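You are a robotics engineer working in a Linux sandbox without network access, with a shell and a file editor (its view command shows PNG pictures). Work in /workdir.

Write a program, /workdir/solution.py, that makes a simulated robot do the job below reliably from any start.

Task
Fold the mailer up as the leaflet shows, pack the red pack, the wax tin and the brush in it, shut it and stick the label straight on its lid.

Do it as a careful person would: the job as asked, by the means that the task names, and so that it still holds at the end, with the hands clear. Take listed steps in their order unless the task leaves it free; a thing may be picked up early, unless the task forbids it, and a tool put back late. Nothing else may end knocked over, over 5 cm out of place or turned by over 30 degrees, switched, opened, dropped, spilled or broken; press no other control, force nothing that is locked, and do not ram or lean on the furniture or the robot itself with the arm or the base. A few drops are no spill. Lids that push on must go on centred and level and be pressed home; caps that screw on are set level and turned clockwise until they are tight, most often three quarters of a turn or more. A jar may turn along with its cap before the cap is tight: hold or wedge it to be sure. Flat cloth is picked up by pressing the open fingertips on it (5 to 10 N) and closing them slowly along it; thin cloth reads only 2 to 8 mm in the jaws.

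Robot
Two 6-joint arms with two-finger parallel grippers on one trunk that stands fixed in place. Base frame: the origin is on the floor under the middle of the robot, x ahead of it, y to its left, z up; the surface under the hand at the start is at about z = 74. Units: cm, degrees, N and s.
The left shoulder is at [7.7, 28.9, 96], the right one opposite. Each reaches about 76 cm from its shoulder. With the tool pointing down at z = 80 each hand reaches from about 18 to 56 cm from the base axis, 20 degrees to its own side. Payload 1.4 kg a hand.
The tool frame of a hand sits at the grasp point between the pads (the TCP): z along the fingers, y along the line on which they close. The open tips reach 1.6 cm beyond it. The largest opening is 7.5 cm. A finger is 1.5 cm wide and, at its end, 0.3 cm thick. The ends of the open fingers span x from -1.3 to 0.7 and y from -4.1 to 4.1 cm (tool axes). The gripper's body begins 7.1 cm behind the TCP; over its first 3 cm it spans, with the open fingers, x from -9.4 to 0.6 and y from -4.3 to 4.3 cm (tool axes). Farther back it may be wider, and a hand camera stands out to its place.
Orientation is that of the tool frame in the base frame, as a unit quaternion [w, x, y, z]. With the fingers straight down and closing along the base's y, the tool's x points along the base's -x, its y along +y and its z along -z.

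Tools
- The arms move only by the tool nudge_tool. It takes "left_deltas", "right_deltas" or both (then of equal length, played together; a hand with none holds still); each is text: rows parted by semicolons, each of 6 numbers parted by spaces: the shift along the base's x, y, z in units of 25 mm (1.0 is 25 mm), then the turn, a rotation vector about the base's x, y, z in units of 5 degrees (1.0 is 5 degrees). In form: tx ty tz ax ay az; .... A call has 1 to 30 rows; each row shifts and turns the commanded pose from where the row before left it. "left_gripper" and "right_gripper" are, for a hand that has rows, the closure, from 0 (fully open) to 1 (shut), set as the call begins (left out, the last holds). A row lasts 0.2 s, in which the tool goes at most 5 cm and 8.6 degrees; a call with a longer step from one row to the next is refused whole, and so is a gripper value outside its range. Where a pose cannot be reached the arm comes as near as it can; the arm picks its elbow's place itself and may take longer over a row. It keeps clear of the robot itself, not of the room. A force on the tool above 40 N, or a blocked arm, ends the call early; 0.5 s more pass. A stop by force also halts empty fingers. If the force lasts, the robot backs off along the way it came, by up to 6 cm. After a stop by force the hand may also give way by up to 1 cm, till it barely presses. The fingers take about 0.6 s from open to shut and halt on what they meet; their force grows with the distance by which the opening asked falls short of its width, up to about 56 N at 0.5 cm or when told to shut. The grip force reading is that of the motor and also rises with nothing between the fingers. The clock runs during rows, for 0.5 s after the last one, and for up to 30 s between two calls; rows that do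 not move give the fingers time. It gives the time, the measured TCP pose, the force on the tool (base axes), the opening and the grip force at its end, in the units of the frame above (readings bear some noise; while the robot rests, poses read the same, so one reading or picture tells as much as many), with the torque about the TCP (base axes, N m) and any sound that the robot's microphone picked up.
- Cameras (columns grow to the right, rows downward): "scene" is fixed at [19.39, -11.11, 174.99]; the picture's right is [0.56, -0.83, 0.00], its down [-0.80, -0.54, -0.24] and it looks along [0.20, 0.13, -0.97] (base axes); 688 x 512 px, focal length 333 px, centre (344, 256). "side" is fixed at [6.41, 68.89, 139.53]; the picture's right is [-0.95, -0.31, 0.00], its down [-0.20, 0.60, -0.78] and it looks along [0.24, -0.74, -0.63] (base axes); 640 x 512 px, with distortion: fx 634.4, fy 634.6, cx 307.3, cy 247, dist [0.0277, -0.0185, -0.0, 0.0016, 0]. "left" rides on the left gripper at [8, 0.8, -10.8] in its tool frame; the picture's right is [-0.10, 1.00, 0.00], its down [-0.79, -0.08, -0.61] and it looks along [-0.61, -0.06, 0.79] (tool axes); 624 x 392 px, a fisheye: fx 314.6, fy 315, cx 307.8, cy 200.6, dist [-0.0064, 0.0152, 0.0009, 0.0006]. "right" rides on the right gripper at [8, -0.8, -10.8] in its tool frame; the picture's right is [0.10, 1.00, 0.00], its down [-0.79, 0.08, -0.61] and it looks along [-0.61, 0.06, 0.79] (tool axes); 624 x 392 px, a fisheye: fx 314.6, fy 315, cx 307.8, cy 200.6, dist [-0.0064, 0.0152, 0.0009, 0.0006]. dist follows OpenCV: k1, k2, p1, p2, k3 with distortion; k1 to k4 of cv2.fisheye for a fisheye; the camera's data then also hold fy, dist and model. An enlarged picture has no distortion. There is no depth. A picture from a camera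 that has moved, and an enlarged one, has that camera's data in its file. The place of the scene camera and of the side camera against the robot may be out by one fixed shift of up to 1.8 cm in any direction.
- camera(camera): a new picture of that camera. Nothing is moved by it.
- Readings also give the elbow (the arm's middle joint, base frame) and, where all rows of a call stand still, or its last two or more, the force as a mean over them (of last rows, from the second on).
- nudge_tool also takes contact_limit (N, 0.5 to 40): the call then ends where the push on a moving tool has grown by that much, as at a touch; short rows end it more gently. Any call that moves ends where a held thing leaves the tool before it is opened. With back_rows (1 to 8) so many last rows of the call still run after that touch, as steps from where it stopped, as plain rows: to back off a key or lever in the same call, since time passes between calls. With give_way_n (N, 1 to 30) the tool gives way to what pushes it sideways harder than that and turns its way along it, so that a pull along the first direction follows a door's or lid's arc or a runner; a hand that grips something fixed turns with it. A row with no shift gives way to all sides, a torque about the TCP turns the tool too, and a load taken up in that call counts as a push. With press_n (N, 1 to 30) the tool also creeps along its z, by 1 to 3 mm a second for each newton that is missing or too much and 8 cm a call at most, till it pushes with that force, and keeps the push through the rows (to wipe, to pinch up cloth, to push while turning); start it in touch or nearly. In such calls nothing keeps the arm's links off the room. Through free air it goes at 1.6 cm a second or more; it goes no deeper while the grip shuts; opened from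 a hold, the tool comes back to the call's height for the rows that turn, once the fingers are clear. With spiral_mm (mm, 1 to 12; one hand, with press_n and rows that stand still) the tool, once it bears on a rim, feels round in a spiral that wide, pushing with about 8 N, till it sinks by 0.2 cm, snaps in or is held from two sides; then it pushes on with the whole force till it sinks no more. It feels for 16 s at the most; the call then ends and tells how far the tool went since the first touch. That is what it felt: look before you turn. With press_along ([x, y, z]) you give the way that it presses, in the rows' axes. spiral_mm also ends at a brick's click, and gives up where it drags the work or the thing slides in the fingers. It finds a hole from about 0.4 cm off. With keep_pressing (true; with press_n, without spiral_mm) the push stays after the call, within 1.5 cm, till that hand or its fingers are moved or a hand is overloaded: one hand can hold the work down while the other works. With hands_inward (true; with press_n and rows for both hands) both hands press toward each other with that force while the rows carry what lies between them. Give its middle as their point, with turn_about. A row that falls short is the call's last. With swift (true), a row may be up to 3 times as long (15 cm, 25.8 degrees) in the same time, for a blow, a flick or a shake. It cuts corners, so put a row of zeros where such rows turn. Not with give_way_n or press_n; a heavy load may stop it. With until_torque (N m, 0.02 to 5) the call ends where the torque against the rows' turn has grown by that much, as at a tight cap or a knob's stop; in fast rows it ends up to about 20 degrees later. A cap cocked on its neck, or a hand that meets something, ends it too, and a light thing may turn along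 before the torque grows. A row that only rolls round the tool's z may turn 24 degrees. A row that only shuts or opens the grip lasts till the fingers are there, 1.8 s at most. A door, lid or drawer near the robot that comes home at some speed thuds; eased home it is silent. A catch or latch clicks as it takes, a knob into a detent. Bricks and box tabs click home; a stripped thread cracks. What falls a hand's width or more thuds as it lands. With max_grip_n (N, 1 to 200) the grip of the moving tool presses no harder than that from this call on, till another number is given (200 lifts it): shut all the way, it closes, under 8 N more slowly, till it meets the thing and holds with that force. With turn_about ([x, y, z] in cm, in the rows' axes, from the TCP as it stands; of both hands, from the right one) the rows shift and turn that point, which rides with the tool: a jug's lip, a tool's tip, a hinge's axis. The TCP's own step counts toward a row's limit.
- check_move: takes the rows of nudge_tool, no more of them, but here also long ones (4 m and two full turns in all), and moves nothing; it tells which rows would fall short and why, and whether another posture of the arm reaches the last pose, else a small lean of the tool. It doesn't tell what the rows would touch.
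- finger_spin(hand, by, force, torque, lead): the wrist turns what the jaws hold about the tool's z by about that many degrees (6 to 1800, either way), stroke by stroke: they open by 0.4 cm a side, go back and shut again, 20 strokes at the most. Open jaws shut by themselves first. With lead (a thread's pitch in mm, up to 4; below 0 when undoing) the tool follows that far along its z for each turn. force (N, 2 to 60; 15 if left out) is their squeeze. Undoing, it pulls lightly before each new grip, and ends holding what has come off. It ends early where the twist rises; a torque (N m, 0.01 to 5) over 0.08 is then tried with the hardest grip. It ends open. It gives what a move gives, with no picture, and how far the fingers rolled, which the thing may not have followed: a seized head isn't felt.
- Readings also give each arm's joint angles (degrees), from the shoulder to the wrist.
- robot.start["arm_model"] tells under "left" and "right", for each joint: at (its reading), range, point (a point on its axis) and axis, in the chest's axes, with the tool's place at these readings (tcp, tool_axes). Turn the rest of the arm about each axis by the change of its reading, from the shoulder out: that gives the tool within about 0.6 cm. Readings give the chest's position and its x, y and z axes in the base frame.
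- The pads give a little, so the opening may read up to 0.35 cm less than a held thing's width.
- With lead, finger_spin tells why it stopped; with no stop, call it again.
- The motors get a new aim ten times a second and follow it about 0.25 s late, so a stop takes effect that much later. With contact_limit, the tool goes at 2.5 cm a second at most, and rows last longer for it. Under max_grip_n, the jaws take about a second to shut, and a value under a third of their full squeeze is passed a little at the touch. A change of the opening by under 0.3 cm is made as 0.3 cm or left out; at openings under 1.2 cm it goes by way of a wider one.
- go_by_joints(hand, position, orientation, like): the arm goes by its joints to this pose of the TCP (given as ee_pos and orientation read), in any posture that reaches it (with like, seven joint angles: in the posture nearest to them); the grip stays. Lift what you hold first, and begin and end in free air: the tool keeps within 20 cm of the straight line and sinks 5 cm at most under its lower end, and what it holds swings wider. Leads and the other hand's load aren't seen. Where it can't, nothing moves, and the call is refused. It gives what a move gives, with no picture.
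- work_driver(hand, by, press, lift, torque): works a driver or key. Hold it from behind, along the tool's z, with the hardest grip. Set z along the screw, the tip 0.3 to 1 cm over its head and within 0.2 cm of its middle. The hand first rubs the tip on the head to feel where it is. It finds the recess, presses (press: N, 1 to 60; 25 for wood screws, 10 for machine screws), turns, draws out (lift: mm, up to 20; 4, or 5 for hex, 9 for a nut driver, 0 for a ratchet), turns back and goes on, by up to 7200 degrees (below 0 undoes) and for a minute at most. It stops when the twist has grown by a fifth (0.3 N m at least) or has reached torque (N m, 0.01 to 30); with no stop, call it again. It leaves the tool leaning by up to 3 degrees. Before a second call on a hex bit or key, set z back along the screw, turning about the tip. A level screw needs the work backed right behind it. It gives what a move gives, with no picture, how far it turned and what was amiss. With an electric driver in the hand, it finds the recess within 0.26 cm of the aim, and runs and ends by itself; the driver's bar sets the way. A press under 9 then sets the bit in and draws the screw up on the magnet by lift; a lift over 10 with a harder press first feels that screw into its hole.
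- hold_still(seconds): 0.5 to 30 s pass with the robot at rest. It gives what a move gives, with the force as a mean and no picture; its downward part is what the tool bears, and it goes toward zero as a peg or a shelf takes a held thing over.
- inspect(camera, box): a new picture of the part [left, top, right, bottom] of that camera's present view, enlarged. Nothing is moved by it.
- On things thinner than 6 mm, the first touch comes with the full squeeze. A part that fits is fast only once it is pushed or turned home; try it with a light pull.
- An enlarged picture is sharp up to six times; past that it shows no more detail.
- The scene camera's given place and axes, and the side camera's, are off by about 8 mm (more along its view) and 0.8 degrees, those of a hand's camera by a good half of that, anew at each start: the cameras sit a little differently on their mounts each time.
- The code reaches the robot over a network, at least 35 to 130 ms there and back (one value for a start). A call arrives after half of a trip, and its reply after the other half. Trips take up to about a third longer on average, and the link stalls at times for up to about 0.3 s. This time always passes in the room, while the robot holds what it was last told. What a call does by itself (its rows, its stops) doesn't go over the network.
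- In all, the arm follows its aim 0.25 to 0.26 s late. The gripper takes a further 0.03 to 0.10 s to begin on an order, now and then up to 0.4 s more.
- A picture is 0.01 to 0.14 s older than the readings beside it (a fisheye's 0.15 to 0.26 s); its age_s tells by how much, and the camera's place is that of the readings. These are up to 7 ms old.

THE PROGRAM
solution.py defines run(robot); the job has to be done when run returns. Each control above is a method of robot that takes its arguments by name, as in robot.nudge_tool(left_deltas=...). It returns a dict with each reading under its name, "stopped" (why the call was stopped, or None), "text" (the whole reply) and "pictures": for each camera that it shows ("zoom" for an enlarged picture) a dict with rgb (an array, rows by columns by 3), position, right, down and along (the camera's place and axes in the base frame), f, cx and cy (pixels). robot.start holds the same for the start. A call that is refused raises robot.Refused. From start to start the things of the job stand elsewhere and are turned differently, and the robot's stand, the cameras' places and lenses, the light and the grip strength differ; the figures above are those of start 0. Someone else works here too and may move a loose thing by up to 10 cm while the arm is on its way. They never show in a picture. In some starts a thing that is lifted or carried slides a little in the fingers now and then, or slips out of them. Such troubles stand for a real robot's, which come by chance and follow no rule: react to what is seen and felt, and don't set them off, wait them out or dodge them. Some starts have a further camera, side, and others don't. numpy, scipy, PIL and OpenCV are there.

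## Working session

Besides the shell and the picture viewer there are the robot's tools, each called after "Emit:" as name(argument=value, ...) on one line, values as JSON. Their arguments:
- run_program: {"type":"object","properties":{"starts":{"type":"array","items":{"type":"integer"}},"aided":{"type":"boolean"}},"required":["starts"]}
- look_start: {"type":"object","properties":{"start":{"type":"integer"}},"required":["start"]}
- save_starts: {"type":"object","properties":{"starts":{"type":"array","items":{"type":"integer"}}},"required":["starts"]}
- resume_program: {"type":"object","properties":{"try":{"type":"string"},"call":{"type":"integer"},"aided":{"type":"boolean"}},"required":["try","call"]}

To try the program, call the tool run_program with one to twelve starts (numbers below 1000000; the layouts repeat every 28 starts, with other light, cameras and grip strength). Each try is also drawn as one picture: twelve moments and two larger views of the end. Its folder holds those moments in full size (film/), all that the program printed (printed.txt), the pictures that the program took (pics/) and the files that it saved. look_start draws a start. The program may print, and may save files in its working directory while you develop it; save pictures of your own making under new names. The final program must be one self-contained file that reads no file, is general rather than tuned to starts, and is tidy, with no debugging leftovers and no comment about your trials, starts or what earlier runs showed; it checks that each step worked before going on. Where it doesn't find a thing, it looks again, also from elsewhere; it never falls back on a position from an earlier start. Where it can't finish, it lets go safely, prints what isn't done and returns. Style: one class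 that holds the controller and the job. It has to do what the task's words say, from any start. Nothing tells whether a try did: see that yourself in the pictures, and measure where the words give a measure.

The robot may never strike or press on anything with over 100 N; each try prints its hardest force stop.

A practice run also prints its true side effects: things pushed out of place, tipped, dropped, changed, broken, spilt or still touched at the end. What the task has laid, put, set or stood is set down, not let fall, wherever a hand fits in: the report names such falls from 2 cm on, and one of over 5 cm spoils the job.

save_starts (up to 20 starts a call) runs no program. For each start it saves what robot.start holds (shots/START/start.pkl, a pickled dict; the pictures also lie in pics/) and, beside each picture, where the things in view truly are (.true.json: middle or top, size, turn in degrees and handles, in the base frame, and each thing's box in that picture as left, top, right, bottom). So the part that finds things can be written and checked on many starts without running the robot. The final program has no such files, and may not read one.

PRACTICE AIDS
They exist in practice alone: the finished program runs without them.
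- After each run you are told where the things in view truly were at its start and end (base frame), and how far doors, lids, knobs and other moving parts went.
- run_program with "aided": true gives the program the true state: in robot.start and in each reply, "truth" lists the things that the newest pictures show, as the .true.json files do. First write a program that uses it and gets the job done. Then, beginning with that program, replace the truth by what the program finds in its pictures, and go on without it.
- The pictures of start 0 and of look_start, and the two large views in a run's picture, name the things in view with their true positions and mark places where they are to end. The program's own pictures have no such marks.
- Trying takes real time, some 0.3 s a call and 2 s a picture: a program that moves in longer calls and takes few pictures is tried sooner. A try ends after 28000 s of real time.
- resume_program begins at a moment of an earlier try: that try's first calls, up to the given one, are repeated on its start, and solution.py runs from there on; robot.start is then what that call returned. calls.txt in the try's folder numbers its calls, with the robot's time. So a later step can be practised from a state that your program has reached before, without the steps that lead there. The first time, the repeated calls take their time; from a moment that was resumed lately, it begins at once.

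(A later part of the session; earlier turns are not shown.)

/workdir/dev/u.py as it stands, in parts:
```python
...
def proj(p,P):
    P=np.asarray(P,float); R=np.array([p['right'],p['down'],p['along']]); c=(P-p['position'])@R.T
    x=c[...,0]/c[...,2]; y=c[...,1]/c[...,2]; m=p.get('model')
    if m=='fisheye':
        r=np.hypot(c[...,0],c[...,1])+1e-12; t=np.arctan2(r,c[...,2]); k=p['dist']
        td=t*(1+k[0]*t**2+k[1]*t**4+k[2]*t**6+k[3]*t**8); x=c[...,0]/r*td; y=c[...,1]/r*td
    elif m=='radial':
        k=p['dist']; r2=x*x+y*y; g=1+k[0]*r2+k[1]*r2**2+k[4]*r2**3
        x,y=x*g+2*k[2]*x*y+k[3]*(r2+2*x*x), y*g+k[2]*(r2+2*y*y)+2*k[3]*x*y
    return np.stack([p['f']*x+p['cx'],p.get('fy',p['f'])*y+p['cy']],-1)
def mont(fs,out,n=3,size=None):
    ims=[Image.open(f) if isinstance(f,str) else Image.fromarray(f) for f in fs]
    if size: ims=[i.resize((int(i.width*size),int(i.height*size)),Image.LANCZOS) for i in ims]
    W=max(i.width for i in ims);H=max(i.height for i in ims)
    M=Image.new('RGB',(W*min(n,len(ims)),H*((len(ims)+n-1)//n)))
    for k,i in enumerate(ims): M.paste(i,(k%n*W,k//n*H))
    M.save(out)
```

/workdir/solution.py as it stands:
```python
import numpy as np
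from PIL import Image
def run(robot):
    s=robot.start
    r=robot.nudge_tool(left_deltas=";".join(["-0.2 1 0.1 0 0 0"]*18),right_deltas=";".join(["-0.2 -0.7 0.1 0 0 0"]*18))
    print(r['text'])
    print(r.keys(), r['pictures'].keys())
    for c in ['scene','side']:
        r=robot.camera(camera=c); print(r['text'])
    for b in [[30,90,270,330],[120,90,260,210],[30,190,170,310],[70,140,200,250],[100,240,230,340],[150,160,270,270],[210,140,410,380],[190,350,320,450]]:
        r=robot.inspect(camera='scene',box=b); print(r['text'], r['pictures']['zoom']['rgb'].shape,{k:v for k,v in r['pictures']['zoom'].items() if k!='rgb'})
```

```bash
cd /workdir/dev; cat > core0.py <<'E'
import numpy as np, pickle, json
import cv2
from scipy.spatial.transform import Rotation as Rot
H=('left','right')
DOWN=np.array([[-1.,0,0],[0,1,0],[0,0,-1]])
def rv(v): return Rot.from_rotvec(np.radians(v)).as_matrix()
def Rx(a): return rv([a,0,0])
def Ry(a): return rv([0,a,0])
def Rz(a): return rv([0,0,a])
def logR(R): return np.degrees(Rot.from_matrix(R).as_rotvec())
def qR(q): return Rot.from_quat([q[1],q[2],q[3],q[0]]).as_matrix()
def A(*a): return np.array(a,float)
np.set_printoptions(precision=2,suppress=True,linewidth=200)
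def proj(p,P):
    P=np.asarray(P,float); R=np.array([p['right'],p['down'],p['along']]); c=(P-p['position'])@R.T
    x=c[...,0]/c[...,2]; y=c[...,1]/c[...,2]; m=p.get('model')
    if m=='fisheye':
        r=np.hypot(c[...,0],c[...,1])+1e-12; t=np.arctan2(r,c[...,2]); k=p['dist']
        td=t*(1+k[0]*t**2+k[1]*t**4+k[2]*t**6+k[3]*t**8); x=c[...,0]/r*td; y=c[...,1]/r*td
    elif m=='radial':
        k=p['dist']; r2=x*x+y*y; g=1+k[0]*r2+k[1]*r2**2+k[4]*r2**3
        x,y=x*g+2*k[2]*x*y+k[3]*(r2+2*x*x), y*g+k[2]*(r2+2*y*y)+2*k[3]*x*y
    return np.stack([p['f']*x+p['cx'],p.get('fy',p['f'])*y+p['cy']],-1)
class B:
    def __init__(s,robot):
        s.r=robot; s.last=robot.start; s.log=[]
        s.cmd={h:s.pose(h) for h in H}
        s.cams=dict(robot.start['pictures'])
    def pose(s,h): return np.array(s.last[h+'_ee_pos']),qR(s.last[h+'_orientation'])
    def rows(s,h,pts):
        p,R=s.cmd[h]; out=[]
        for q,Q in pts:
            out.append(' '.join('%.4f'%x for x in np.r_[(q-p)/2.5,logR(Q@R.T)/5])); p,R=q,Q
        return ';'.join(out)
    def play(s,paths,**kw):
        n=len(next(iter(paths.values())))
        for i in range(0,n,30):
            a={h+'_deltas':s.rows(h,P[i:i+30]) for h,P in paths.items()}
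            s.last=s.r.nudge_tool(**a,**kw)
            for h,P in paths.items(): s.cmd[h]=P[i:i+30][-1]
            if s.last['stopped']:
                print('STOP',s.last['stopped'])
                for h in paths: s.cmd[h]=s.pose(h)
                break
            for k in s.last:
                if 'reach' in k: print(k,s.last[k])
        return s.last
    def go(s,left=None,right=None,v=2.5,w=7,**kw):
        T={h:t for h,t in zip(H,(left,right)) if t is not None}
        T={h:(np.array(t[0],float),s.cmd[h][1] if t[1] is None else t[1]) for h,t in T.items()}
        n=1
        for h,(q,Q) in T.items():
            p,R=s.cmd[h]; n=max(n,np.linalg.norm(q-p)/v,np.linalg.norm(logR(Q@R.T))/w)
        n=int(np.ceil(n)); paths={}
        for h,(q,Q) in T.items():
            p,R=s.cmd[h]; d=logR(Q@R.T)
            paths[h]=[(p+(q-p)*k/n,rv(d*k/n)@R) for k in range(1,n+1)]
        return s.play(paths,**kw)
    def show(s,tag,hs=H):
        for h in hs:
            p,R=s.pose(h); print(tag,h[0],'t',s.last['time_s'],'p',p,'err',p-s.cmd[h][0],logR(R@s.cmd[h][1].T),'F',s.last[h+'_force'],'w',s.last[h+'_gripper_width'],'q',s.last[h+'_joint angles'])
    def cam(s,c):
        r=s.r.camera(camera=c); s.cams[c]=r['pictures'][c]; s.truth=r.get('truth'); return s.cams[c]
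    def zoom(s,c,P,rad):
        if c not in s.cams: s.cam(c)
        p=s.cams[c]; q=proj(p,P); k=rad*p['f']/np.linalg.norm(P-p['position']); h,w=p['rgb'].shape[:2]
        b=[max(0,q[0]-k),max(0,q[1]-k*h/w),min(w,q[0]+k),min(h,q[1]+k*h/w)]
        r=s.r.inspect(camera=c,box=[int(x) for x in b]); s.truth=r.get('truth'); return r['pictures']['zoom']
    def tr(s,tag=''):
        t=s.truth
        if isinstance(t,dict): t=t.get('things',t)
        print(tag,'TRUE',' '.join((x['name'].replace('mailer ','').replace('left ','L').replace('right ','R')+'=%.0f'%x['now']) if 'now' in x else ('%s%s y%s t%s'%(x['name'],x['centre'],x['yaw'],x['tilt']) if x['name']=='mailer' else '') for x in t or [] if abs(x.get('now',1))>0.4))
E
cat > e1.py <<'E'
def run(robot):
    b=B(robot); b.show('start')
    for i in range(2):
        b.go(left=b.cmd['left'],right=b.cmd['right']); b.show('zero')
    b.go(right=([30,-35,100],DOWN),left=([40,15,100],DOWN)); b.show('a')
    for i in range(2):
        b.go(left=b.cmd['left'],right=b.cmd['right']); b.show('zero')
    cp=b.cams['scene']['position']
    P=A(60,14,118)
    b.go(left=(P,Ry(-100)@DOWN)); b.show('fw',['left'])
    b.zoom('scene',P-A(6,0,0),13); print(b.truth)
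    b.zoom('scene',P-A(1,0,0),7)
    b.cam('left')
    b.go(left=b.cmd['left'],left_gripper=1)
    b.zoom('scene',P-A(2,0,0),7)
    b.cam('left')
    b.go(left=(P,Ry(-100)@DOWN@Rz(90))); b.show('fw',['left'])
    b.zoom('scene',P-A(8,0,0),18)
    b.zoom('scene',P-A(3,0,0),9)
E
cat core0.py e1.py > ../solution.py
```

```text
(no output)
```

Emit:
run_program(starts=[3], aided=true)

```text
start 3: the program ran to its end; ended at 14 s after 15 calls; force stops 0; side effects: none; picture: runs/004_start3/film.png
truly, at the start (base frame, cm): mailer middle [42.1, 8.6, 74.2], turned -94.0 degrees; red pack middle [34.1, -25.9, 74.8], turned -70.0 degrees; mailer inside top [42.5, 8.6, 74.3], turned -94.0 degrees; wax tin middle [60.7, -16.7, 74.8], turned -27.0 degrees; brush middle [45.8, -23.2, 74.9], turned 109.0 degrees; label middle [43.4, 37.8, 81.5], turned -65.0 degrees; mailer front wall middle [33.3, 9.3, 74.2], turned to 0.0 degrees (shut 90.0, open 0.0); mailer left front ear middle [34.3, 21.2, 74.2], turned to -0.0 degrees (shut 90.0, open 0.0); mailer right inner wall middle [40.6, -11.2, 74.2], turned to 0.0 degrees (shut 90.0, open 0.0); mailer right front ear middle [32.5, -2.7, 74.2], turned to -0.0 degrees (shut 90.0, open 0.0); mailer right wall top middle [40.8, -7.8, 74.2], turned to 0.0 degrees (shut 90.0, open 0.0); mailer right outer wall middle [41.1, -4.3, 74.2], turned to -0.0 degrees (shut 90.0, open 0.0); mailer left outer wall middle [43.1, 21.6, 74.2], turned to -0.0 degrees (shut 90.0, open 0.0); mailer left wall top middle [43.3, 25.1, 74.2], turned to 0.0 degrees (shut 90.0, open 0.0); mailer left inner wall middle [43.6, 28.5, 74.2], turned to 0.0 degrees (shut 90.0, open 0.0); mailer right back ear middle [49.8, -4.0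, 74.1], turned to 0.0 degrees (shut 90.0, open 0.0)
truly, at the end (base frame, cm): mailer middle [42.1, 8.6, 74.2], turned -94.0 degrees; red pack middle [34.1, -25.9, 74.8], turned -70.0 degrees; mailer inside top [42.5, 8.6, 74.3], turned -94.0 degrees; wax tin middle [60.7, -16.7, 74.8], turned -27.0 degrees; brush middle [45.8, -23.2, 74.9], turned 109.0 degrees; label middle [43.4, 37.8, 81.5], turned -65.0 degrees; mailer right inner wall middle [40.6, -11.2, 74.2], turned to 0.0 degrees (shut 90.0, open 0.0); mailer right wall top middle [40.8, -7.8, 74.2], turned to 0.0 degrees (shut 90.0, open 0.0); mailer right front ear middle [32.5, -2.7, 74.2], turned to -0.0 degrees (shut 90.0, open 0.0); mailer right outer wall middle [41.1, -4.3, 74.2], turned to -0.0 degrees (shut 90.0, open 0.0); mailer right back ear middle [49.8, -4.0, 74.1], turned to 0.0 degrees (shut 90.0, open 0.0)
truly, parts that move: mailer front wall turns from 90 (shut) to 0 (open) degrees: 0 at the start, 0 to 0 on the way, 0 at the end; mailer left front ear turns from 90 (shut) to 0 (open) degrees: -0 at the start, -0 to -0 on the way, -0 at the end; mailer right inner wall turns from 90 (shut) to 0 (open) degrees: 0 at the start, 0 to 0 on the way, 0 at the end; mailer right front ear turns from 90 (shut) to 0 (open) degrees: -0 at the start, -0 to -0 on the way, -0 at the end; mailer right wall top turns from 90 (shut) to 0 (open) degrees: 0 at the start, 0 to 0 on the way, 0 at the end; mailer right outer wall turns from 90 (shut) to 0 (open) degrees: -0 at the start, -0 to -0 on the way, -0 at the end; mailer left outer wall turns from 90 (shut) to 0 (open) degrees: -0 at the start, -0 to -0 on the way, -0 at the end; mailer left wall top turns from 90 (shut) to 0 (open) degrees: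 0 at the start, 0 to 0 on the way, 0 at the end
 95.9, 80.7, 90.1, -9.3]
zero l t 5.5 p [ 38.51  14.86 100.09] err [-1.49 -0.14  0.09] [-0.11 -0.8  -0.  ] F [-5.5, 0.8, -3.4] w 7.49 q [22.4, 29.2, 0.0, 62.9, 87.1, 90.2, 22.4]
zero r t 5.5 p [ 29.96 -34.88  99.96] err [-0.04  0.12 -0.04] [ 0.11  0.8  -0.46] F [1.5, 0.5, 1.2] w 7.49 q [-9.8, 4.2, 0.0, 95.9, 80.7, 90.1, -9.3]
fw l t 9.1 p [ 58.26  13.76 117.53] err [-1.74 -0.24 -0.47] [-0.15  2.46 -0.18] F [0.3, -1.2, 3.3] w 7.49 q [24.7, 9.6, 0.0, 101.9, -29.8, 114.4, -3.3]
[{'name': 'mailer', 'centre': [42.1, 8.6, 74.2], 'size': [19.6, 11.3, 0.3], 'yaw': -94.0, 'tilt': 0, 'foot_top_z': [74.0, 74.3]}, {'name': 'red pack', 'centre': [34.1, -25.9, 74.8], 'size': [4.5, 6.2, 1.7], 'yaw': -70.0, 'tilt': 0, 'foot_top_z': [74.0, 75.7]}, {'name': 'mailer inside', 'top': [42.5, 8.6, 74.3], 'size': [15.2, 8.6], 'yaw': -94.0}, {'name': 'wax tin', 'centre': [60.7, -16.7, 74.8], 'size': [5.0, 5.0, 1.7], 'yaw': -27.0, 'tilt': 0, 'foot_top_z': [74.0, 75.7]}, {'name': 'brush', 'centre': [45.8, -23.2, 74.9], 'size': [3.4, 7.0, 1.8], 'yaw': 109.0, 'tilt': 0, 'foot_top_z': [74.0, 75.8]}, {'name': 'label', 'centre': [43.4, 37.8, 81.5], 'size': [5.0, 8.5, 0.0], 'yaw': -65.0, 'tilt': 0, 'foot_top_z': [81.4, 81.6]}, {'name': 'mailer right inner wall', 'centre': [40.6, -11.2, 74.2], 'handles': [[40.4, -13.6, 74.2]], 'moves': 'turns', 'axis': [-1.0, 0.08, 0.0], 'pivot': [40.8, -8.1, 74.2], 'now': 0.0, 'shut_open': [90.0, 0.0]}, {'name': 'mailer right wall top', 'centre': [40.8, -7.8, 74.2], 'moves': 'turns', 'axis': [-1.0, 0.08, 0.0], 'pivot': [40.9, -7.5, 74.2], 'now': 0.0, 'shut_open': [90.0, 0.0]}, {'name': 'mailer right front ear', 'centre': [32.5, -2.7, 74.2], 'handles': [[32.8, -4.7, 74.2]], 'moves': 'turns', 'axis': [-1.0, 0.08, 0.0], 'pivot':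 [32.5, -0.2, 74.2], 'now': -0.0, 'shut_open': [90.0, 0.0]}, {'name': 'mailer right outer wall', 'centre': [41.1, -4.3, 74.2], 'moves': 'turns', 'axis': [-1.0, 0.08, 0.0], 'pivot': [41.3, -1.2, 74.2], 'now': -0.0, 'shut_open': [90.0, 0.0]}, {'name': 'mailer leaflet', 'centre': [80.1, 7.9, 87.3], 'size': [42.0, 19.3, 26.5], 'yaw': -94.0, 'tilt': 0, 'foot_top_z': [74.0, 100.5]}, {'name': 'mailer right back ear', 'centre': [49.8, -4.0, 74.1], 'handles': [[49.3, -5.9, 74.1]], 'moves': 'turns', 'axis': [-1.0, 0.08, 0.0], 'pivot': [50.2, -1.5, 74.1], 'now': 0.0, 'shut_open': [90.0, 0.0]}]
fw l t 13.9 p [ 58.62  14.39 118.87] err [-1.38  0.39  0.87] [-1.86 -0.27 -0.45] F [1.1, -0.1, 1.8] w 0.0 q [28.9, 17.2, 0.0, 101.9, -40.8, 118.3, -93.6]
```

```bash
cd /workdir/dev; cat > v.py <<'E'
#!/usr/bin/env python3
# v.py [run] [pattern] [n] [scale] [from] [to] -> tmp/a.png
import sys,glob
from u import *
a=sys.argv[1:]+[None]*6
runs=sorted(glob.glob('/workdir/runs/*'),key=lambda r:int(r.split('/')[-1].split('_')[0]))
run=runs[-1] if a[0] in(None,'l') else [r for r in runs if int(r.split('/')[-1].split('_')[0])==int(a[0])][0]
fs=[f for f in sorted(glob.glob(run+'/pics/*.png')) if '/000_' not in f and any(k in f.split('/')[-1] for k in (a[1] or '_').split(','))]
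fs=fs[int(a[4] or 0):int(a[5]) if a[5] else None]
print(run,[f.split('/')[-1][:-4] for f in fs])
ims=[]
for f in fs:
    im=np.array(Image.open(f).convert('RGB')); cv2.putText(im,f.split('/')[-1][:-4],(5,25),0,.9,(255,255,0),2); ims.append(im)
mont(ims,'/workdir/tmp/a.png',int(a[2] or 3),float(a[3] or 1))
E
head -12 ../runs/004_start3/printed.txt | cut -c1-220; python3 v.py l _ 3 0.85
```

```text
start l t 0.0 p [ 29.7   15.69 100.6 ] err [0. 0. 0.] [0. 0. 0.] F [-0.6, 0.2, -0.5] w 7.49 q [27.1, 9.5, 0.0, 88.3, 82.0, 90.1, 26.9]
start r t 0.0 p [ 30.55 -12.75 100.5 ] err [0. 0. 0.] [0. 0. 0.] F [-0.4, -0.1, 0.1] w 7.49 q [30.5, 14.7, 0.0, 82.4, 83.0, 89.3, 29.8]
zero l t 0.8 p [ 29.71  15.7  100.6 ] err [0.01 0.01 0.  ] [0. 0. 0.] F [-0.1, 0.4, 1.0] w 7.49 q [27.0, 9.5, 0.0, 88.3, 82.0, 90.1, 26.9]
zero r t 0.8 p [ 30.55 -12.73 100.5 ] err [0.   0.02 0.  ] [0. 0. 0.] F [-0.3, 0.6, 0.0] w 7.49 q [30.5, 14.7, 0.0, 82.4, 83.0, 89.3, 29.8]
zero l t 1.6 p [ 29.71  15.7  100.6 ] err [0.01 0.01 0.  ] [0. 0. 0.] F [-1.1, 0.0, 0.0] w 7.49 q [27.0, 9.5, 0.0, 88.3, 82.0, 90.1, 26.9]
zero r t 1.6 p [ 30.55 -12.73 100.5 ] err [0.   0.02 0.  ] [0. 0. 0.] F [-0.4, -0.1, 0.2] w 7.49 q [30.5, 14.7, 0.0, 82.4, 83.0, 89.3, 29.8]
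left hand out of reach, approached as far as the arm can row 9 (row 9: joint 4 at its end (1 is at the shoulder); short by 1.2 cm and 0.0 degrees)
a l t 4.0 p [ 38.58  14.83 100.06] err [-1.42 -0.17  0.06] [-0.23 -1.03  0.11] F [-7.2, 2.7, -4.0] w 7.49 q [22.4, 29.2, 0.0, 62.9, 87.0, 90.2, 22.4]
a r t 4.0 p [ 30.01 -34.65  99.97] err [ 0.01  0.35 -0.03] [ 0.    0.8  -1.72] F [1.9, -0.8, 1.4] w 7.49 q [-9.5, 4.2, 0.0, 95.9, 80.7, 90.1, -7.8]
zero l t 4.7 p [ 38.51  14.86 100.09] err [-1.49 -0.14  0.09] [-0.11 -0.8  -0.  ] F [-6.3, 2.3, -2.6] w 7.49 q [22.4, 29.2, 0.0, 62.9, 87.2, 90.2, 22.4]
zero r t 4.7 p [ 29.96 -34.88  99.96] err [-0.04  0.12 -0.04] [ 0.11  0.8  -0.46] F [2.4, 1.1, 1.4] w 7.49 q [-9.8, 4.2, 0.0, 95.9, 80.7, 90.1, -9.3]
zero l t 5.5 p [ 38.51  14.86 100.09] err [-1.49 -0.14  0.09] [-0.11 -0.8  -0.  ] F [-5.5, 0.8, -3.4] w 7.49 q [22.4, 29.2, 0.0, 62.9, 87.1, 90.2, 22.4]
/workdir/runs/004_start3 ['008_zoom', '009_zoom', '010_left', '012_zoom', '014_left', '016_zoom', '017_zoom']
```

View /workdir/tmp/a.png

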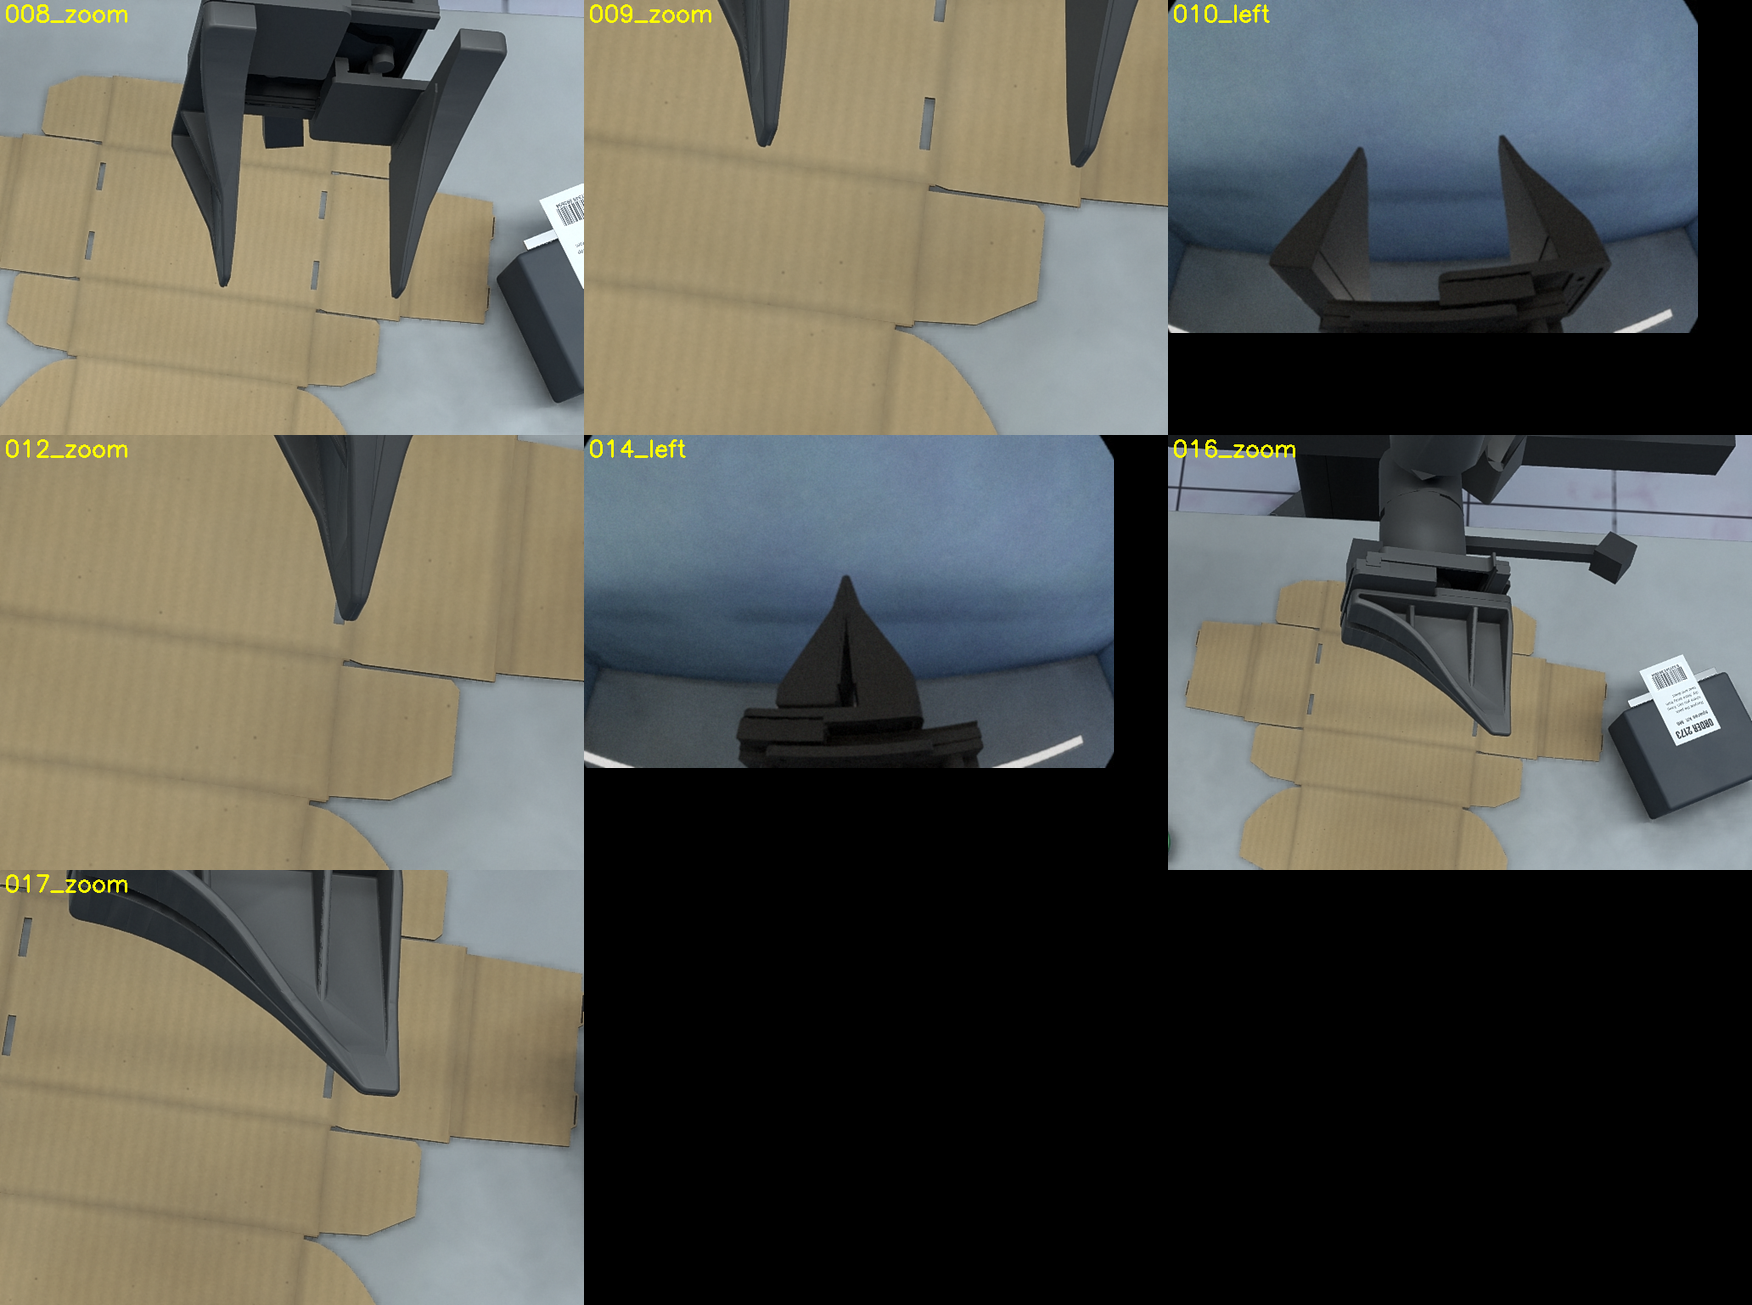

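```bash
cd /workdir/dev; cat >> core0.py <<'E'
def axang(a,t):
    K=np.array([[0,-a[2],a[1]],[a[2],0,-a[0]],[-a[1],a[0],0]]); return np.eye(3)+np.sin(t)*K+(1-np.cos(t))*K@K
class Kin:
    J=[0,1,3,4,5,6]
    def __init__(s,st,h):
        m=st['arm_model'][h]; c=np.array([0,0,96.])
        s.at=np.array(m['at'])[s.J]; s.rng=np.array(m['range'])[s.J]; s.pt=np.array(m['point'])[s.J]+c
        s.ax=np.array(m['axis'])[s.J]; s.ax/=np.linalg.norm(s.ax,axis=1)[:,None]
        s.p0=np.array(m['tcp'])+c; s.R0=Rot.from_matrix(np.array(m['tool_axes']).T).as_matrix()
    def fk(s,q):
        R=np.eye(3);t=np.zeros(3);P=[];X=[]
        for i in range(6):
            P.append(R@s.pt[i]+t);X.append(R@s.ax[i])
            Q=axang(s.ax[i],np.radians(q[i]-s.at[i])); t=t+R@(s.pt[i]-Q@s.pt[i]); R=R@Q
        return R@s.p0+t,R@s.R0,np.array(P),np.array(X)
    def ik(s,p,R,q=None):
        q=np.array(s.at if q is None else q,float)
        for it in range(40):
            a,Q,P,X=s.fk(q); e=np.r_[p-a,np.radians(logR(R@Q.T))*15]
            if np.linalg.norm(e)<.01: break
            Jm=np.c_[np.cross(X,a-P),X*15].T
            d=np.degrees(np.linalg.solve(Jm.T@Jm+.5*np.eye(6),Jm.T@e)); q=q+d*min(1,20/np.abs(d).max())
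        return q,np.linalg.norm(e),min((q-s.rng[:,0]).min(),(s.rng[:,1]-q).min())
def frame(z,x):
    z=np.array(z,float);z/=np.linalg.norm(z);x=np.array(x,float);x-=z*(x@z);x/=np.linalg.norm(x);return np.c_[x,np.cross(z,x),z]
E
cat > e1.py <<'E'
def run(robot):
    b=B(robot); K={h:Kin(robot.start,h) for h in H}
    M=Rz(-4.4); c=A(42.1,8.6,74)
    def T(h,p,R,tip):
        R=M@R; P=c+M@A(*p)-R@A(*tip)
        q,e,m=K[h].ik(P,R)
        if m<2 or e>.1: print('IK',h,p,q,e,m)
        return P,R
    tipc=(0,0,1.6)
    RL=Rx(15)@DOWN
    RR=Rx(-50)@DOWN   # points to +v and down
    tipo=(0,-3.9,1.6)
    b.go(left=T('left',(0,3,5),RL,tipc),right=T('right',(0,-25,5),RR,tipo),left_gripper=1); b.show('over')
    b.go(left=b.cmd['left'],right=b.cmd['right']); b.show('over')
    b.cam('left'); b.cam('right')
    for z in [2,1,.5,0,-.5,-1,-1.5]:
        b.go(left=T('left',(0,3,z),RL,tipc),right=T('right',(0,-25,z+.5),RR,tipo)); b.show('z%.1f'%z)
    b.cam('right'); b.zoom('scene',c+M@A(0,-22,1),10)
    for v in [-24,-23,-22,-21.5]:
        b.go(right=T('right',(0,v,-.7),RR,tipo),v=.4); b.show('v%.1f'%v,['right'])
    b.cam('right'); b.zoom('scene',c+M@A(0,-22,1),10); b.tr()
    for z in [0,.5,1.5]:
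        b.go(right=T('right',(0,-21.5,z),RR,tipo),v=.4); b.show('z%.1f'%z,['right'])
    b.cam('right'); b.zoom('scene',c+M@A(0,-22,1),10); b.tr()
E
cat core0.py e1.py > ../solution.py
```

```text
(no output)
```

Emit:
run_program(starts=[3], aided=true)

```text
start 3: the program ran to its end; ended at 16 s after 24 calls; force stops 0; side effects: none; picture: runs/005_start3/film.png
truly, at the start (base frame, cm): mailer middle [42.1, 8.6, 74.2], turned -94.0 degrees; red pack middle [34.1, -25.9, 74.8], turned -70.0 degrees; mailer inside top [42.5, 8.6, 74.3], turned -94.0 degrees; wax tin middle [60.7, -16.7, 74.8], turned -27.0 degrees; brush middle [45.8, -23.2, 74.9], turned 109.0 degrees; label middle [43.4, 37.8, 81.5], turned -65.0 degrees; mailer front wall middle [33.3, 9.3, 74.2], turned to 0.0 degrees (shut 90.0, open 0.0); mailer left front ear middle [34.3, 21.2, 74.2], turned to -0.0 degrees (shut 90.0, open 0.0); mailer right inner wall middle [40.6, -11.2, 74.2], turned to 0.0 degrees (shut 90.0, open 0.0); mailer right front ear middle [32.5, -2.7, 74.2], turned to -0.0 degrees (shut 90.0, open 0.0); mailer right wall top middle [40.8, -7.8, 74.2], turned to 0.0 degrees (shut 90.0, open 0.0); mailer right outer wall middle [41.1, -4.3, 74.2], turned to -0.0 degrees (shut 90.0, open 0.0); mailer left outer wall middle [43.1, 21.6, 74.2], turned to -0.0 degrees (shut 90.0, open 0.0); mailer left wall top middle [43.3, 25.1, 74.2], turned to 0.0 degrees (shut 90.0, open 0.0); mailer left inner wall middle [43.6, 28.5, 74.2], turned to 0.0 degrees (shut 90.0, open 0.0); mailer right back ear middle [49.8, -4.0, 74.1], turned to 0.0 degrees (shut 90.0, open 0.0)
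truly, at the end (base frame, cm): mailer middle [42.1, 8.6, 74.2], turned -94.0 degrees; red pack middle [34.1, -25.9, 74.8], turned -70.0 degrees; mailer inside top [42.5, 8.6, 74.3], turned -94.0 degrees; wax tin middle [60.7, -16.7, 74.8], turned -27.0 degrees; brush middle [45.8, -23.2, 74.9], turned 109.0 degrees; label middle [43.4, 37.8, 81.5], turned -65.0 degrees; mailer right inner wall middle [40.6, -11.2, 74.2], turned to 0.0 degrees (shut 90.0, open 0.0); mailer right wall top middle [40.8, -7.8, 74.2], turned to 0.0 degrees (shut 90.0, open 0.0); mailer front wall middle [33.3, 9.3, 74.2], turned to 0.0 degrees (shut 90.0, open 0.0); mailer right outer wall middle [41.1, -4.3, 74.2], turned to -0.0 degrees (shut 90.0, open 0.0); mailer left outer wall middle [43.1, 21.6, 74.2], turned to -0.0 degrees (shut 90.0, open 0.0); mailer back wall middle [50.9, 8.0, 74.1], turned to 0.0 degrees (shut 90.0, open 0.0); mailer left front ear middle [34.3, 21.2, 74.2], turned to -0.0 degrees (shut 90.0, open 0.0); mailer right front ear middle [32.5, -2.7, 74.2], turned to -0.0 degrees (shut 90.0, open 0.0); mailer left wall top middle [43.3, 25.1, 74.2], turned to 0.0 degrees (shut 90.0, open 0.0); mailer right back ear middle [49.8, -4.0, 74.1], turned to 0.0 degrees (shut 90.0, open 0.0)
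truly, parts that move: mailer front wall turns from 90 (shut) to 0 (open) degrees: 0 at the start, 0 to 0 on the way, 0 at the end; mailer left front ear turns from 90 (shut) to 0 (open) degrees: -0 at the start, -0 to -0 on the way, -0 at the end; mailer right inner wall turns from 90 (shut) to 0 (open) degrees: 0 at the start, 0 to 0 on the way, 0 at the end; mailer right front ear turns from 90 (shut) to 0 (open) degrees: -0 at the start, -0 to -0 on the way, -0 at the end; mailer right wall top turns from 90 (shut) to 0 (open) degrees: 0 at the start, 0 to 0 on the way, 0 at the end; mailer right outer wall turns from 90 (shut) to 0 (open) degrees: -0 at the start, -0 to -0 on the way, -0 at the end; mailer left outer wall turns from 90 (shut) to 0 (open) degrees: -0 at the start, -0 to -0 on the way, -0 at the end; mailer left wall top turns from 90 (shut) to 0 (open) degrees: 0 at the start, 0 to 0 on the way, 0 at the end
t of reach, approached as far as the arm can row 1 (row 1: the arm would meet the other arm; short by 0.3 cm and 0.0 degrees)
v-24.0 r t 9.9 p [ 38.23 -12.8   80.84] err [-2.32 -1.19  9.5 ] [15.02 -0.83  0.56] F [1.4, -1.4, 1.5] w 7.49 q [35.3, 59.8, 0.0, 62.7, 81.5, 116.2, 44.6]
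IK right (0, -23, -0.7) [ 38.55 106.01  -2.7  112.41 124.37  53.83] 2.1041934170738306 -24.410025369569965
right hand out of reach, approached as far as the arm can row 1 (row 1: the arm would meet the other arm; short by 0.3 cm and 0.0 degrees)
v-23.0 r t 10.7 p [ 38.23 -12.8   80.84] err [-2.39 -2.19  9.5 ] [15.02 -0.83  0.56] F [0.6, -0.7, 1.8] w 7.49 q [35.3, 59.8, 0.0, 62.7, 81.5, 116.2, 44.6]
IK right (0, -22, -0.7) [ 39.42 106.24  -4.2  112.15 123.97  53.77] 2.4438300683270384 -24.150510751019596
right hand out of reach, approached as far as the arm can row 1 (row 1: the arm would meet the other arm; short by 0.3 cm and 0.0 degrees)
v-22.0 r t 11.5 p [ 38.23 -12.8   80.84] err [-2.47 -3.19  9.5 ] [15.02 -0.83  0.56] F [-0.2, -1.8, 1.9] w 7.49 q [35.3, 59.8, 0.0, 62.7, 81.5, 116.2, 44.6]
IK right (0, -21.5, -0.7) [ 39.87 106.2   -4.95 111.45 123.81  53.44] 2.520670206905692 -23.453326100095268
v-21.5 r t 12.4 p [ 38.23 -12.8   80.84] err [-2.51 -3.68  9.5 ] [15.02 -0.83  0.56] F [1.4, -0.9, 1.9] w 7.49 q [35.3, 59.8, 0.0, 62.7, 81.5, 116.2, 44.6]
 TRUE mailer[42.1, 8.6, 74.2] y-94.0 t0     
IK right (0, -21.5, 0) [ 39.74 100.87   6.42 109.81 123.57  55.32] 3.202052878378788 -21.809502409635186
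right hand out of reach, approached as far as the arm can row 2 (row 2: the arm would meet the other arm; short by 0.4 cm and 0.0 degrees)
z0.0 r t 13.6 p [ 38.24 -12.8   80.85] err [-2.5  -3.68  8.81] [15.02 -0.83  0.56] F [-0.1, -2.1, 1.5] w 7.49 q [35.3, 59.7, 0.0, 62.7, 81.5, 116.2, 44.6]
IK right (0, -21.5, 0.5) [ 39.74  93.24  21.05 102.92 123.57  55.37] 3.155499718968015 -14.920608032806598
z0.5 r t 14.6 p [ 38.24 -12.8   80.85] err [-2.5  -3.68  8.31] [15.02 -0.83  0.56] F [-0.7, -2.6, 2.3] w 7.49 q [35.3, 59.7, 0.0, 62.7, 81.5, 116.2, 44.6]
IK right (0, -21.5, 1.5) [ 39.85  86.16  31.87  96.02 123.8   54.02] 2.48311179925452 -8.021165128208338
right hand out of reach, approached as far as the arm can row 1 (row 1: the arm would meet the other arm; short by 0.3 cm and 0.0 degrees)
z1.5 r t 15.3 p [ 38.24 -12.8   80.85] err [-2.5  -3.68  7.31] [15.02 -0.83  0.56] F [-0.2, -2.3, 2.1] w 7.49 q [35.3, 59.7, 0.0, 62.7, 81.5, 116.2, 44.6]
 TRUE mailer[42.1, 8.6, 74.2] y-94.0 t0
```

```bash
cd /workdir/dev; cat $(ls -d ../runs/* | tail -1)/printed.txt | cut -c1-200; python3 v.py l _ 3 0.85
```

```text
IK right (0, -25, 5) [ 36.78  96.05   6.52 114.89 125.27  53.37] 0.6859314496626913 -26.88620289736474
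right hand out of reach, approached as far as the arm can row 9 (row 9: the arm would meet the other arm; short by 2.3 cm and 5.0 degrees)
over l t 2.4 p [39.29 12.63 85.05] err [-3.01  1.45  4.5 ] [-3.37  1.11  2.22] F [-5.3, 3.7, 0.3] w 0.0 q [28.9, 42.2, 0.0, 77.6, 66.3, 99.9, 27.1]
over r t 2.4 p [ 37.74 -12.93  83.44] err [-2.73 -0.33  6.4 ] [15.05 -0.12  0.73] F [-6.0, -6.7, 0.5] w 7.49 q [35.5, 56.8, 0.0, 62.4, 85.1, 116.0, 44.3]
over l t 3.2 p [39.44 12.66 84.98] err [-2.86  1.48  4.43] [-3.14  0.78  2.06] F [-5.4, 5.0, 0.0] w 0.0 q [28.9, 42.4, 0.0, 77.3, 66.2, 100.2, 27.1]
over r t 3.2 p [ 37.75 -13.01  83.52] err [-2.72 -0.41  6.48] [14.72 -0.21  0.79] F [-5.7, -5.8, -0.1] w 7.49 q [35.5, 56.8, 0.0, 62.3, 85.4, 116.2, 44.5]
IK right (0, -25, 2.5) [ 36.78  98.36   7.41 111.75 125.26  53.4 ] 0.9240583777159865 -23.745056862858462
left hand out of reach, approached as far as the arm can row 1 (row 1: the arm would meet the other arm; short by 1.4 cm and 0.0 degrees)
z2.0 l t 4.2 p [39.42 12.68 84.83] err [-2.88  1.5   7.28] [-3.02  1.    2.09] F [-5.6, 4.1, -0.3] w 0.0 q [28.9, 42.6, 0.0, 77.4, 66.2, 100.2, 27.1]
z2.0 r t 4.2 p [ 37.83 -12.98  83.27] err [-2.64 -0.38  8.73] [14.72 -0.21  0.79] F [-2.5, -4.7, 0.8] w 7.49 q [35.5, 57.1, 0.0, 62.4, 85.0, 116.2, 44.5]
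IK right (0, -25, 1.5) [ 36.8  102.63   0.64 113.71 125.29  53.16] 0.9275670934184301 -25.71210117267411
right hand out of reach, approached as far as the arm can row 1 (row 1: the arm would meet the other arm; short by 0.5 cm and 0.0 degrees)
z1.0 l t 5.0 p [39.57 12.59 84.23] err [-2.73  1.41  7.68] [-3.02  1.    2.09] F [-2.2, 3.3, 1.2] w 0.0 q [28.9, 43.4, 0.0, 77.4, 65.3, 100.2, 27.1]
z1.0 r t 5.0 p [ 37.98 -12.94  82.71] err [-2.49 -0.34  9.17] [14.93 -0.52  0.67] F [-0.4, -1.8, 0.7] w 7.49 q [35.3, 57.7, 0.0, 62.4, 84.1, 116.2, 44.6]
IK right (0, -25, 1.0) [ 36.81 103.98  -1.19 113.82 125.32  52.99] 0.9443936901798055 -25.821055736041757
z0.5 l t 5.8 p [39.77 12.5  83.93] err [-2.53  1.32  7.88] [-3.27  0.65  2.16] F [-1.2, 1.3, 1.8] w 0.0 q [28.9, 43.7, 0.0, 77.4, 64.6, 100.2, 27.1]
z0.5 r t 5.8 p [ 38.09 -12.95  82.45] err [-2.38 -0.35  9.41] [15.03 -0.73  0.51] F [0.2, -2.3, 1.7] w 7.49 q [35.2, 58.0, 0.0, 62.4, 83.7, 116.2, 44.6]
IK right (0, -25, 0.5) [ 36.81 104.57  -1.32 113.28 125.32  52.95] 0.9867870886496907 -25.28472340334379
z0.0 l t 6.6 p [39.88 12.44 83.61] err [-2.42  1.26  8.06] [-3.39  0.41  2.24] F [1.0, 1.3, 1.0] w 0.0 q [28.9, 44.0, 0.0, 77.7, 63.8, 100.2, 27.1]
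z0.0 r t 6.6 p [ 38.14 -12.92  82.17] err [-2.33 -0.32  9.63] [15.02 -0.83  0.56] F [1.0, -1.6, 2.1] w 7.49 q [35.2, 58.3, 0.0, 62.4, 83.3, 116.2, 44.6]
IK right (0, -25, 0.0) [ 36.81 104.8   -0.63 112.47 125.31  53.  ] 1.0461268996557263 -24.470352050364028
z-0.5 l t 7.4 p [40.01 12.39 83.11] err [-2.29  1.21  8.06] [-3.64 -0.03  2.18] F [0.9, 1.4, 2.2] w 0.0 q [28.8, 44.3, 0.0, 78.3, 62.5, 100.2, 27.1]
z-0.5 r t 7.4 p [ 38.14 -12.89  81.85] err [-2.33 -0.29  9.81] [15.03 -0.68  0.62] F [-0.4, -1.9, 2.0] w 7.49 q [35.2, 58.7, 0.0, 62.4, 83.0, 116.2, 44.6]
IK right (0, -25, -0.5) [ 36.8  105.02   0.06 111.63 125.3   53.03] 1.1110150323424859 -23.633488352936
z-1.0 l t 8.2 p [40.03 12.42 82.65] err [-2.27  1.24  8.1 ] [-3.63  0.08  2.19] F [-0.4, 1.3, 2.3] w 0.0 q [28.8, 44.7, 0.0, 78.6, 61.8, 100.2, 27.1]
z-1.0 r t 8.2 p [ 38.18 -12.86  81.41] err [-2.29 -0.26  9.87] [15.03 -0.68  0.62] F [0.3, -1.9, 2.6] w 7.49 q [35.2, 59.2, 0.0, 62.4, 82.4, 116.2, 44.6]
IK right (0, -25, -1.0) [ 36.8  105.24   0.74 110.78 125.29  53.06] 1.1809935673900496 -22.780996197621647
z-1.5 l t 8.9 p [40.   12.45 82.11] err [-2.3   1.27  8.06] [-3.52  0.19  2.21] F [-0.1, 1.0, 1.4] w 0.0 q [28.8, 45.2, 0.0, 79.1, 61.0, 100.2, 27.1]
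z-1.5 r t 8.9 p [ 38.21 -12.85  80.89] err [-2.26 -0.25  9.85] [15.02 -0.83  0.56] F [0.8, -0.8, 2.0] w 7.49 q [35.3, 59.7, 0.0, 62.7, 81.6, 116.2, 44.6]
IK right (0, -24, -0.7) [ 37.68 105.6   -1.19 112.   124.82  53.53] 1.6440445737803044 -24.004313639071185
right hand out of reach, approached as far as the arm can row 1 (row 1: the arm would meet the other arm; short by 0.3 cm and 0.0 degrees)
v-24.0 r t 9.9 p [ 38.23 -12.8   80.84] err [-2.32 -1.19  9.5 ] [15.02 -0.83  0.56] F [1.4, -1.4, 1.5] w 7.49 q [35.3, 59.8, 0.0, 62.7, 81.5, 116.2, 44.6]
IK right (0, -23, -0.7) [ 38.55 106.01  -2.7  112.41 124.37  53.83] 2.1041934170738306 -24.410025369569965
right hand out of reach, approached as far as the arm can row 1 (row 1: the arm would meet the other arm; short by 0.3 cm and 0.0 degrees)
v-23.0 r t 10.7 p [ 38.23 -12.8   80.84] err [-2.39 -2.19  9.5 ] [15.02 -0.83  0.56] F [0.6, -0.7, 1.8] w 7.49 q [35.3, 59.8, 0.0, 62.7, 81.5, 116.2, 44.6]
IK right (0, -22, -0.7) [ 39.42 106.24  -4.2  112.15 123.97  53.77] 2.4438300683270384 -24.150510751019596
right hand out of reach, approached as far as the arm can row 1 (row 1: the arm would meet the other arm; short by 0.3 cm and 0.0 degrees)
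v-22.0 r t 11.5 p [ 38.23 -12.8   80.84] err [-2.47 -3.19  9.5 ] [15.02 -0.83  0.56] F [-0.2, -1.8, 1.9] w 7.49 q [35.3, 59.8, 0.0, 62.7, 81.5, 116.2, 44.6]
IK right (0, -21.5, -0.7) [ 39.87 106.2   -4.95 111.45 123.81  53.44] 2.520670206905692 -23.453326100095268
v-21.5 r t 12.4 p [ 38.23 -12.8   80.84] err [-2.51 -3.68  9.5 ] [15.02 -0.83  0.56] F [1.4, -0.9, 1.9] w 7.49 q [35.3, 59.8, 0.0, 62.7, 81.5, 116.2, 44.6]
 TRUE mailer[42.1, 8.6, 74.2] y-94.0 t0     
IK right (0, -21.5, 0) [ 39.74 100.87   6.42 109.81 123.57  55.32] 3.202052878378788 -21.809502409635186
right hand out of reach, approached as far as the arm can row 2 (row 2: the arm would meet the other arm; short by 0.4 cm and 0.0 degrees)
z0.0 r t 13.6 p [ 38.24 -12.8   80.85] err [-2.5  -3.68  8.81] [15.02 -0.83  0.56] F [-0.1, -2.1, 1.5] w 7.49 q [35.3, 59.7, 0.0, 62.7, 81.5, 116.2, 44.6]
IK right (0, -21.5, 0.5) [ 39.74  93.24  21.05 102.92 123.57  55.37] 3.155499718968015 -14.920608032806598
z0.5 r t 14.6 p [ 38.24 -12.8   80.85] err [-2.5  -3.68  8.31] [15.02 -0.83  0.56] F [-0.7, -2.6, 2.3] w 7.49 q [35.3, 59.7, 0.0, 62.7, 81.5, 116.2, 44.6]
IK right (0, -21.5, 1.5) [ 39.85  86.16  31.87  96.02 123.8   54.02] 2.48311179925452 -8.021165128208338
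right hand out of reach, approached as far as the arm can row 1 (row 1: the arm would meet the other arm; short by 0.3 cm and 0.0 degrees)
z1.5 r t 15.3 p [ 38.24 -12.8   80.85] err [-2.5  -3.68  7.31] [15.02 -0.83  0.56] F [-0.2, -2.3, 2.1] w 7.49 q [35.3, 59.7, 0.0, 62.7, 81.5, 116.2, 44.6]
 TRUE mailer[42.1, 8.6, 74.2] y-94.0 t0     
/workdir/runs/005_start3 ['003_left', '004_right', '013_right', '014_zoom', '020_right', '021_zoom', '025_right', '026_zoom']
```

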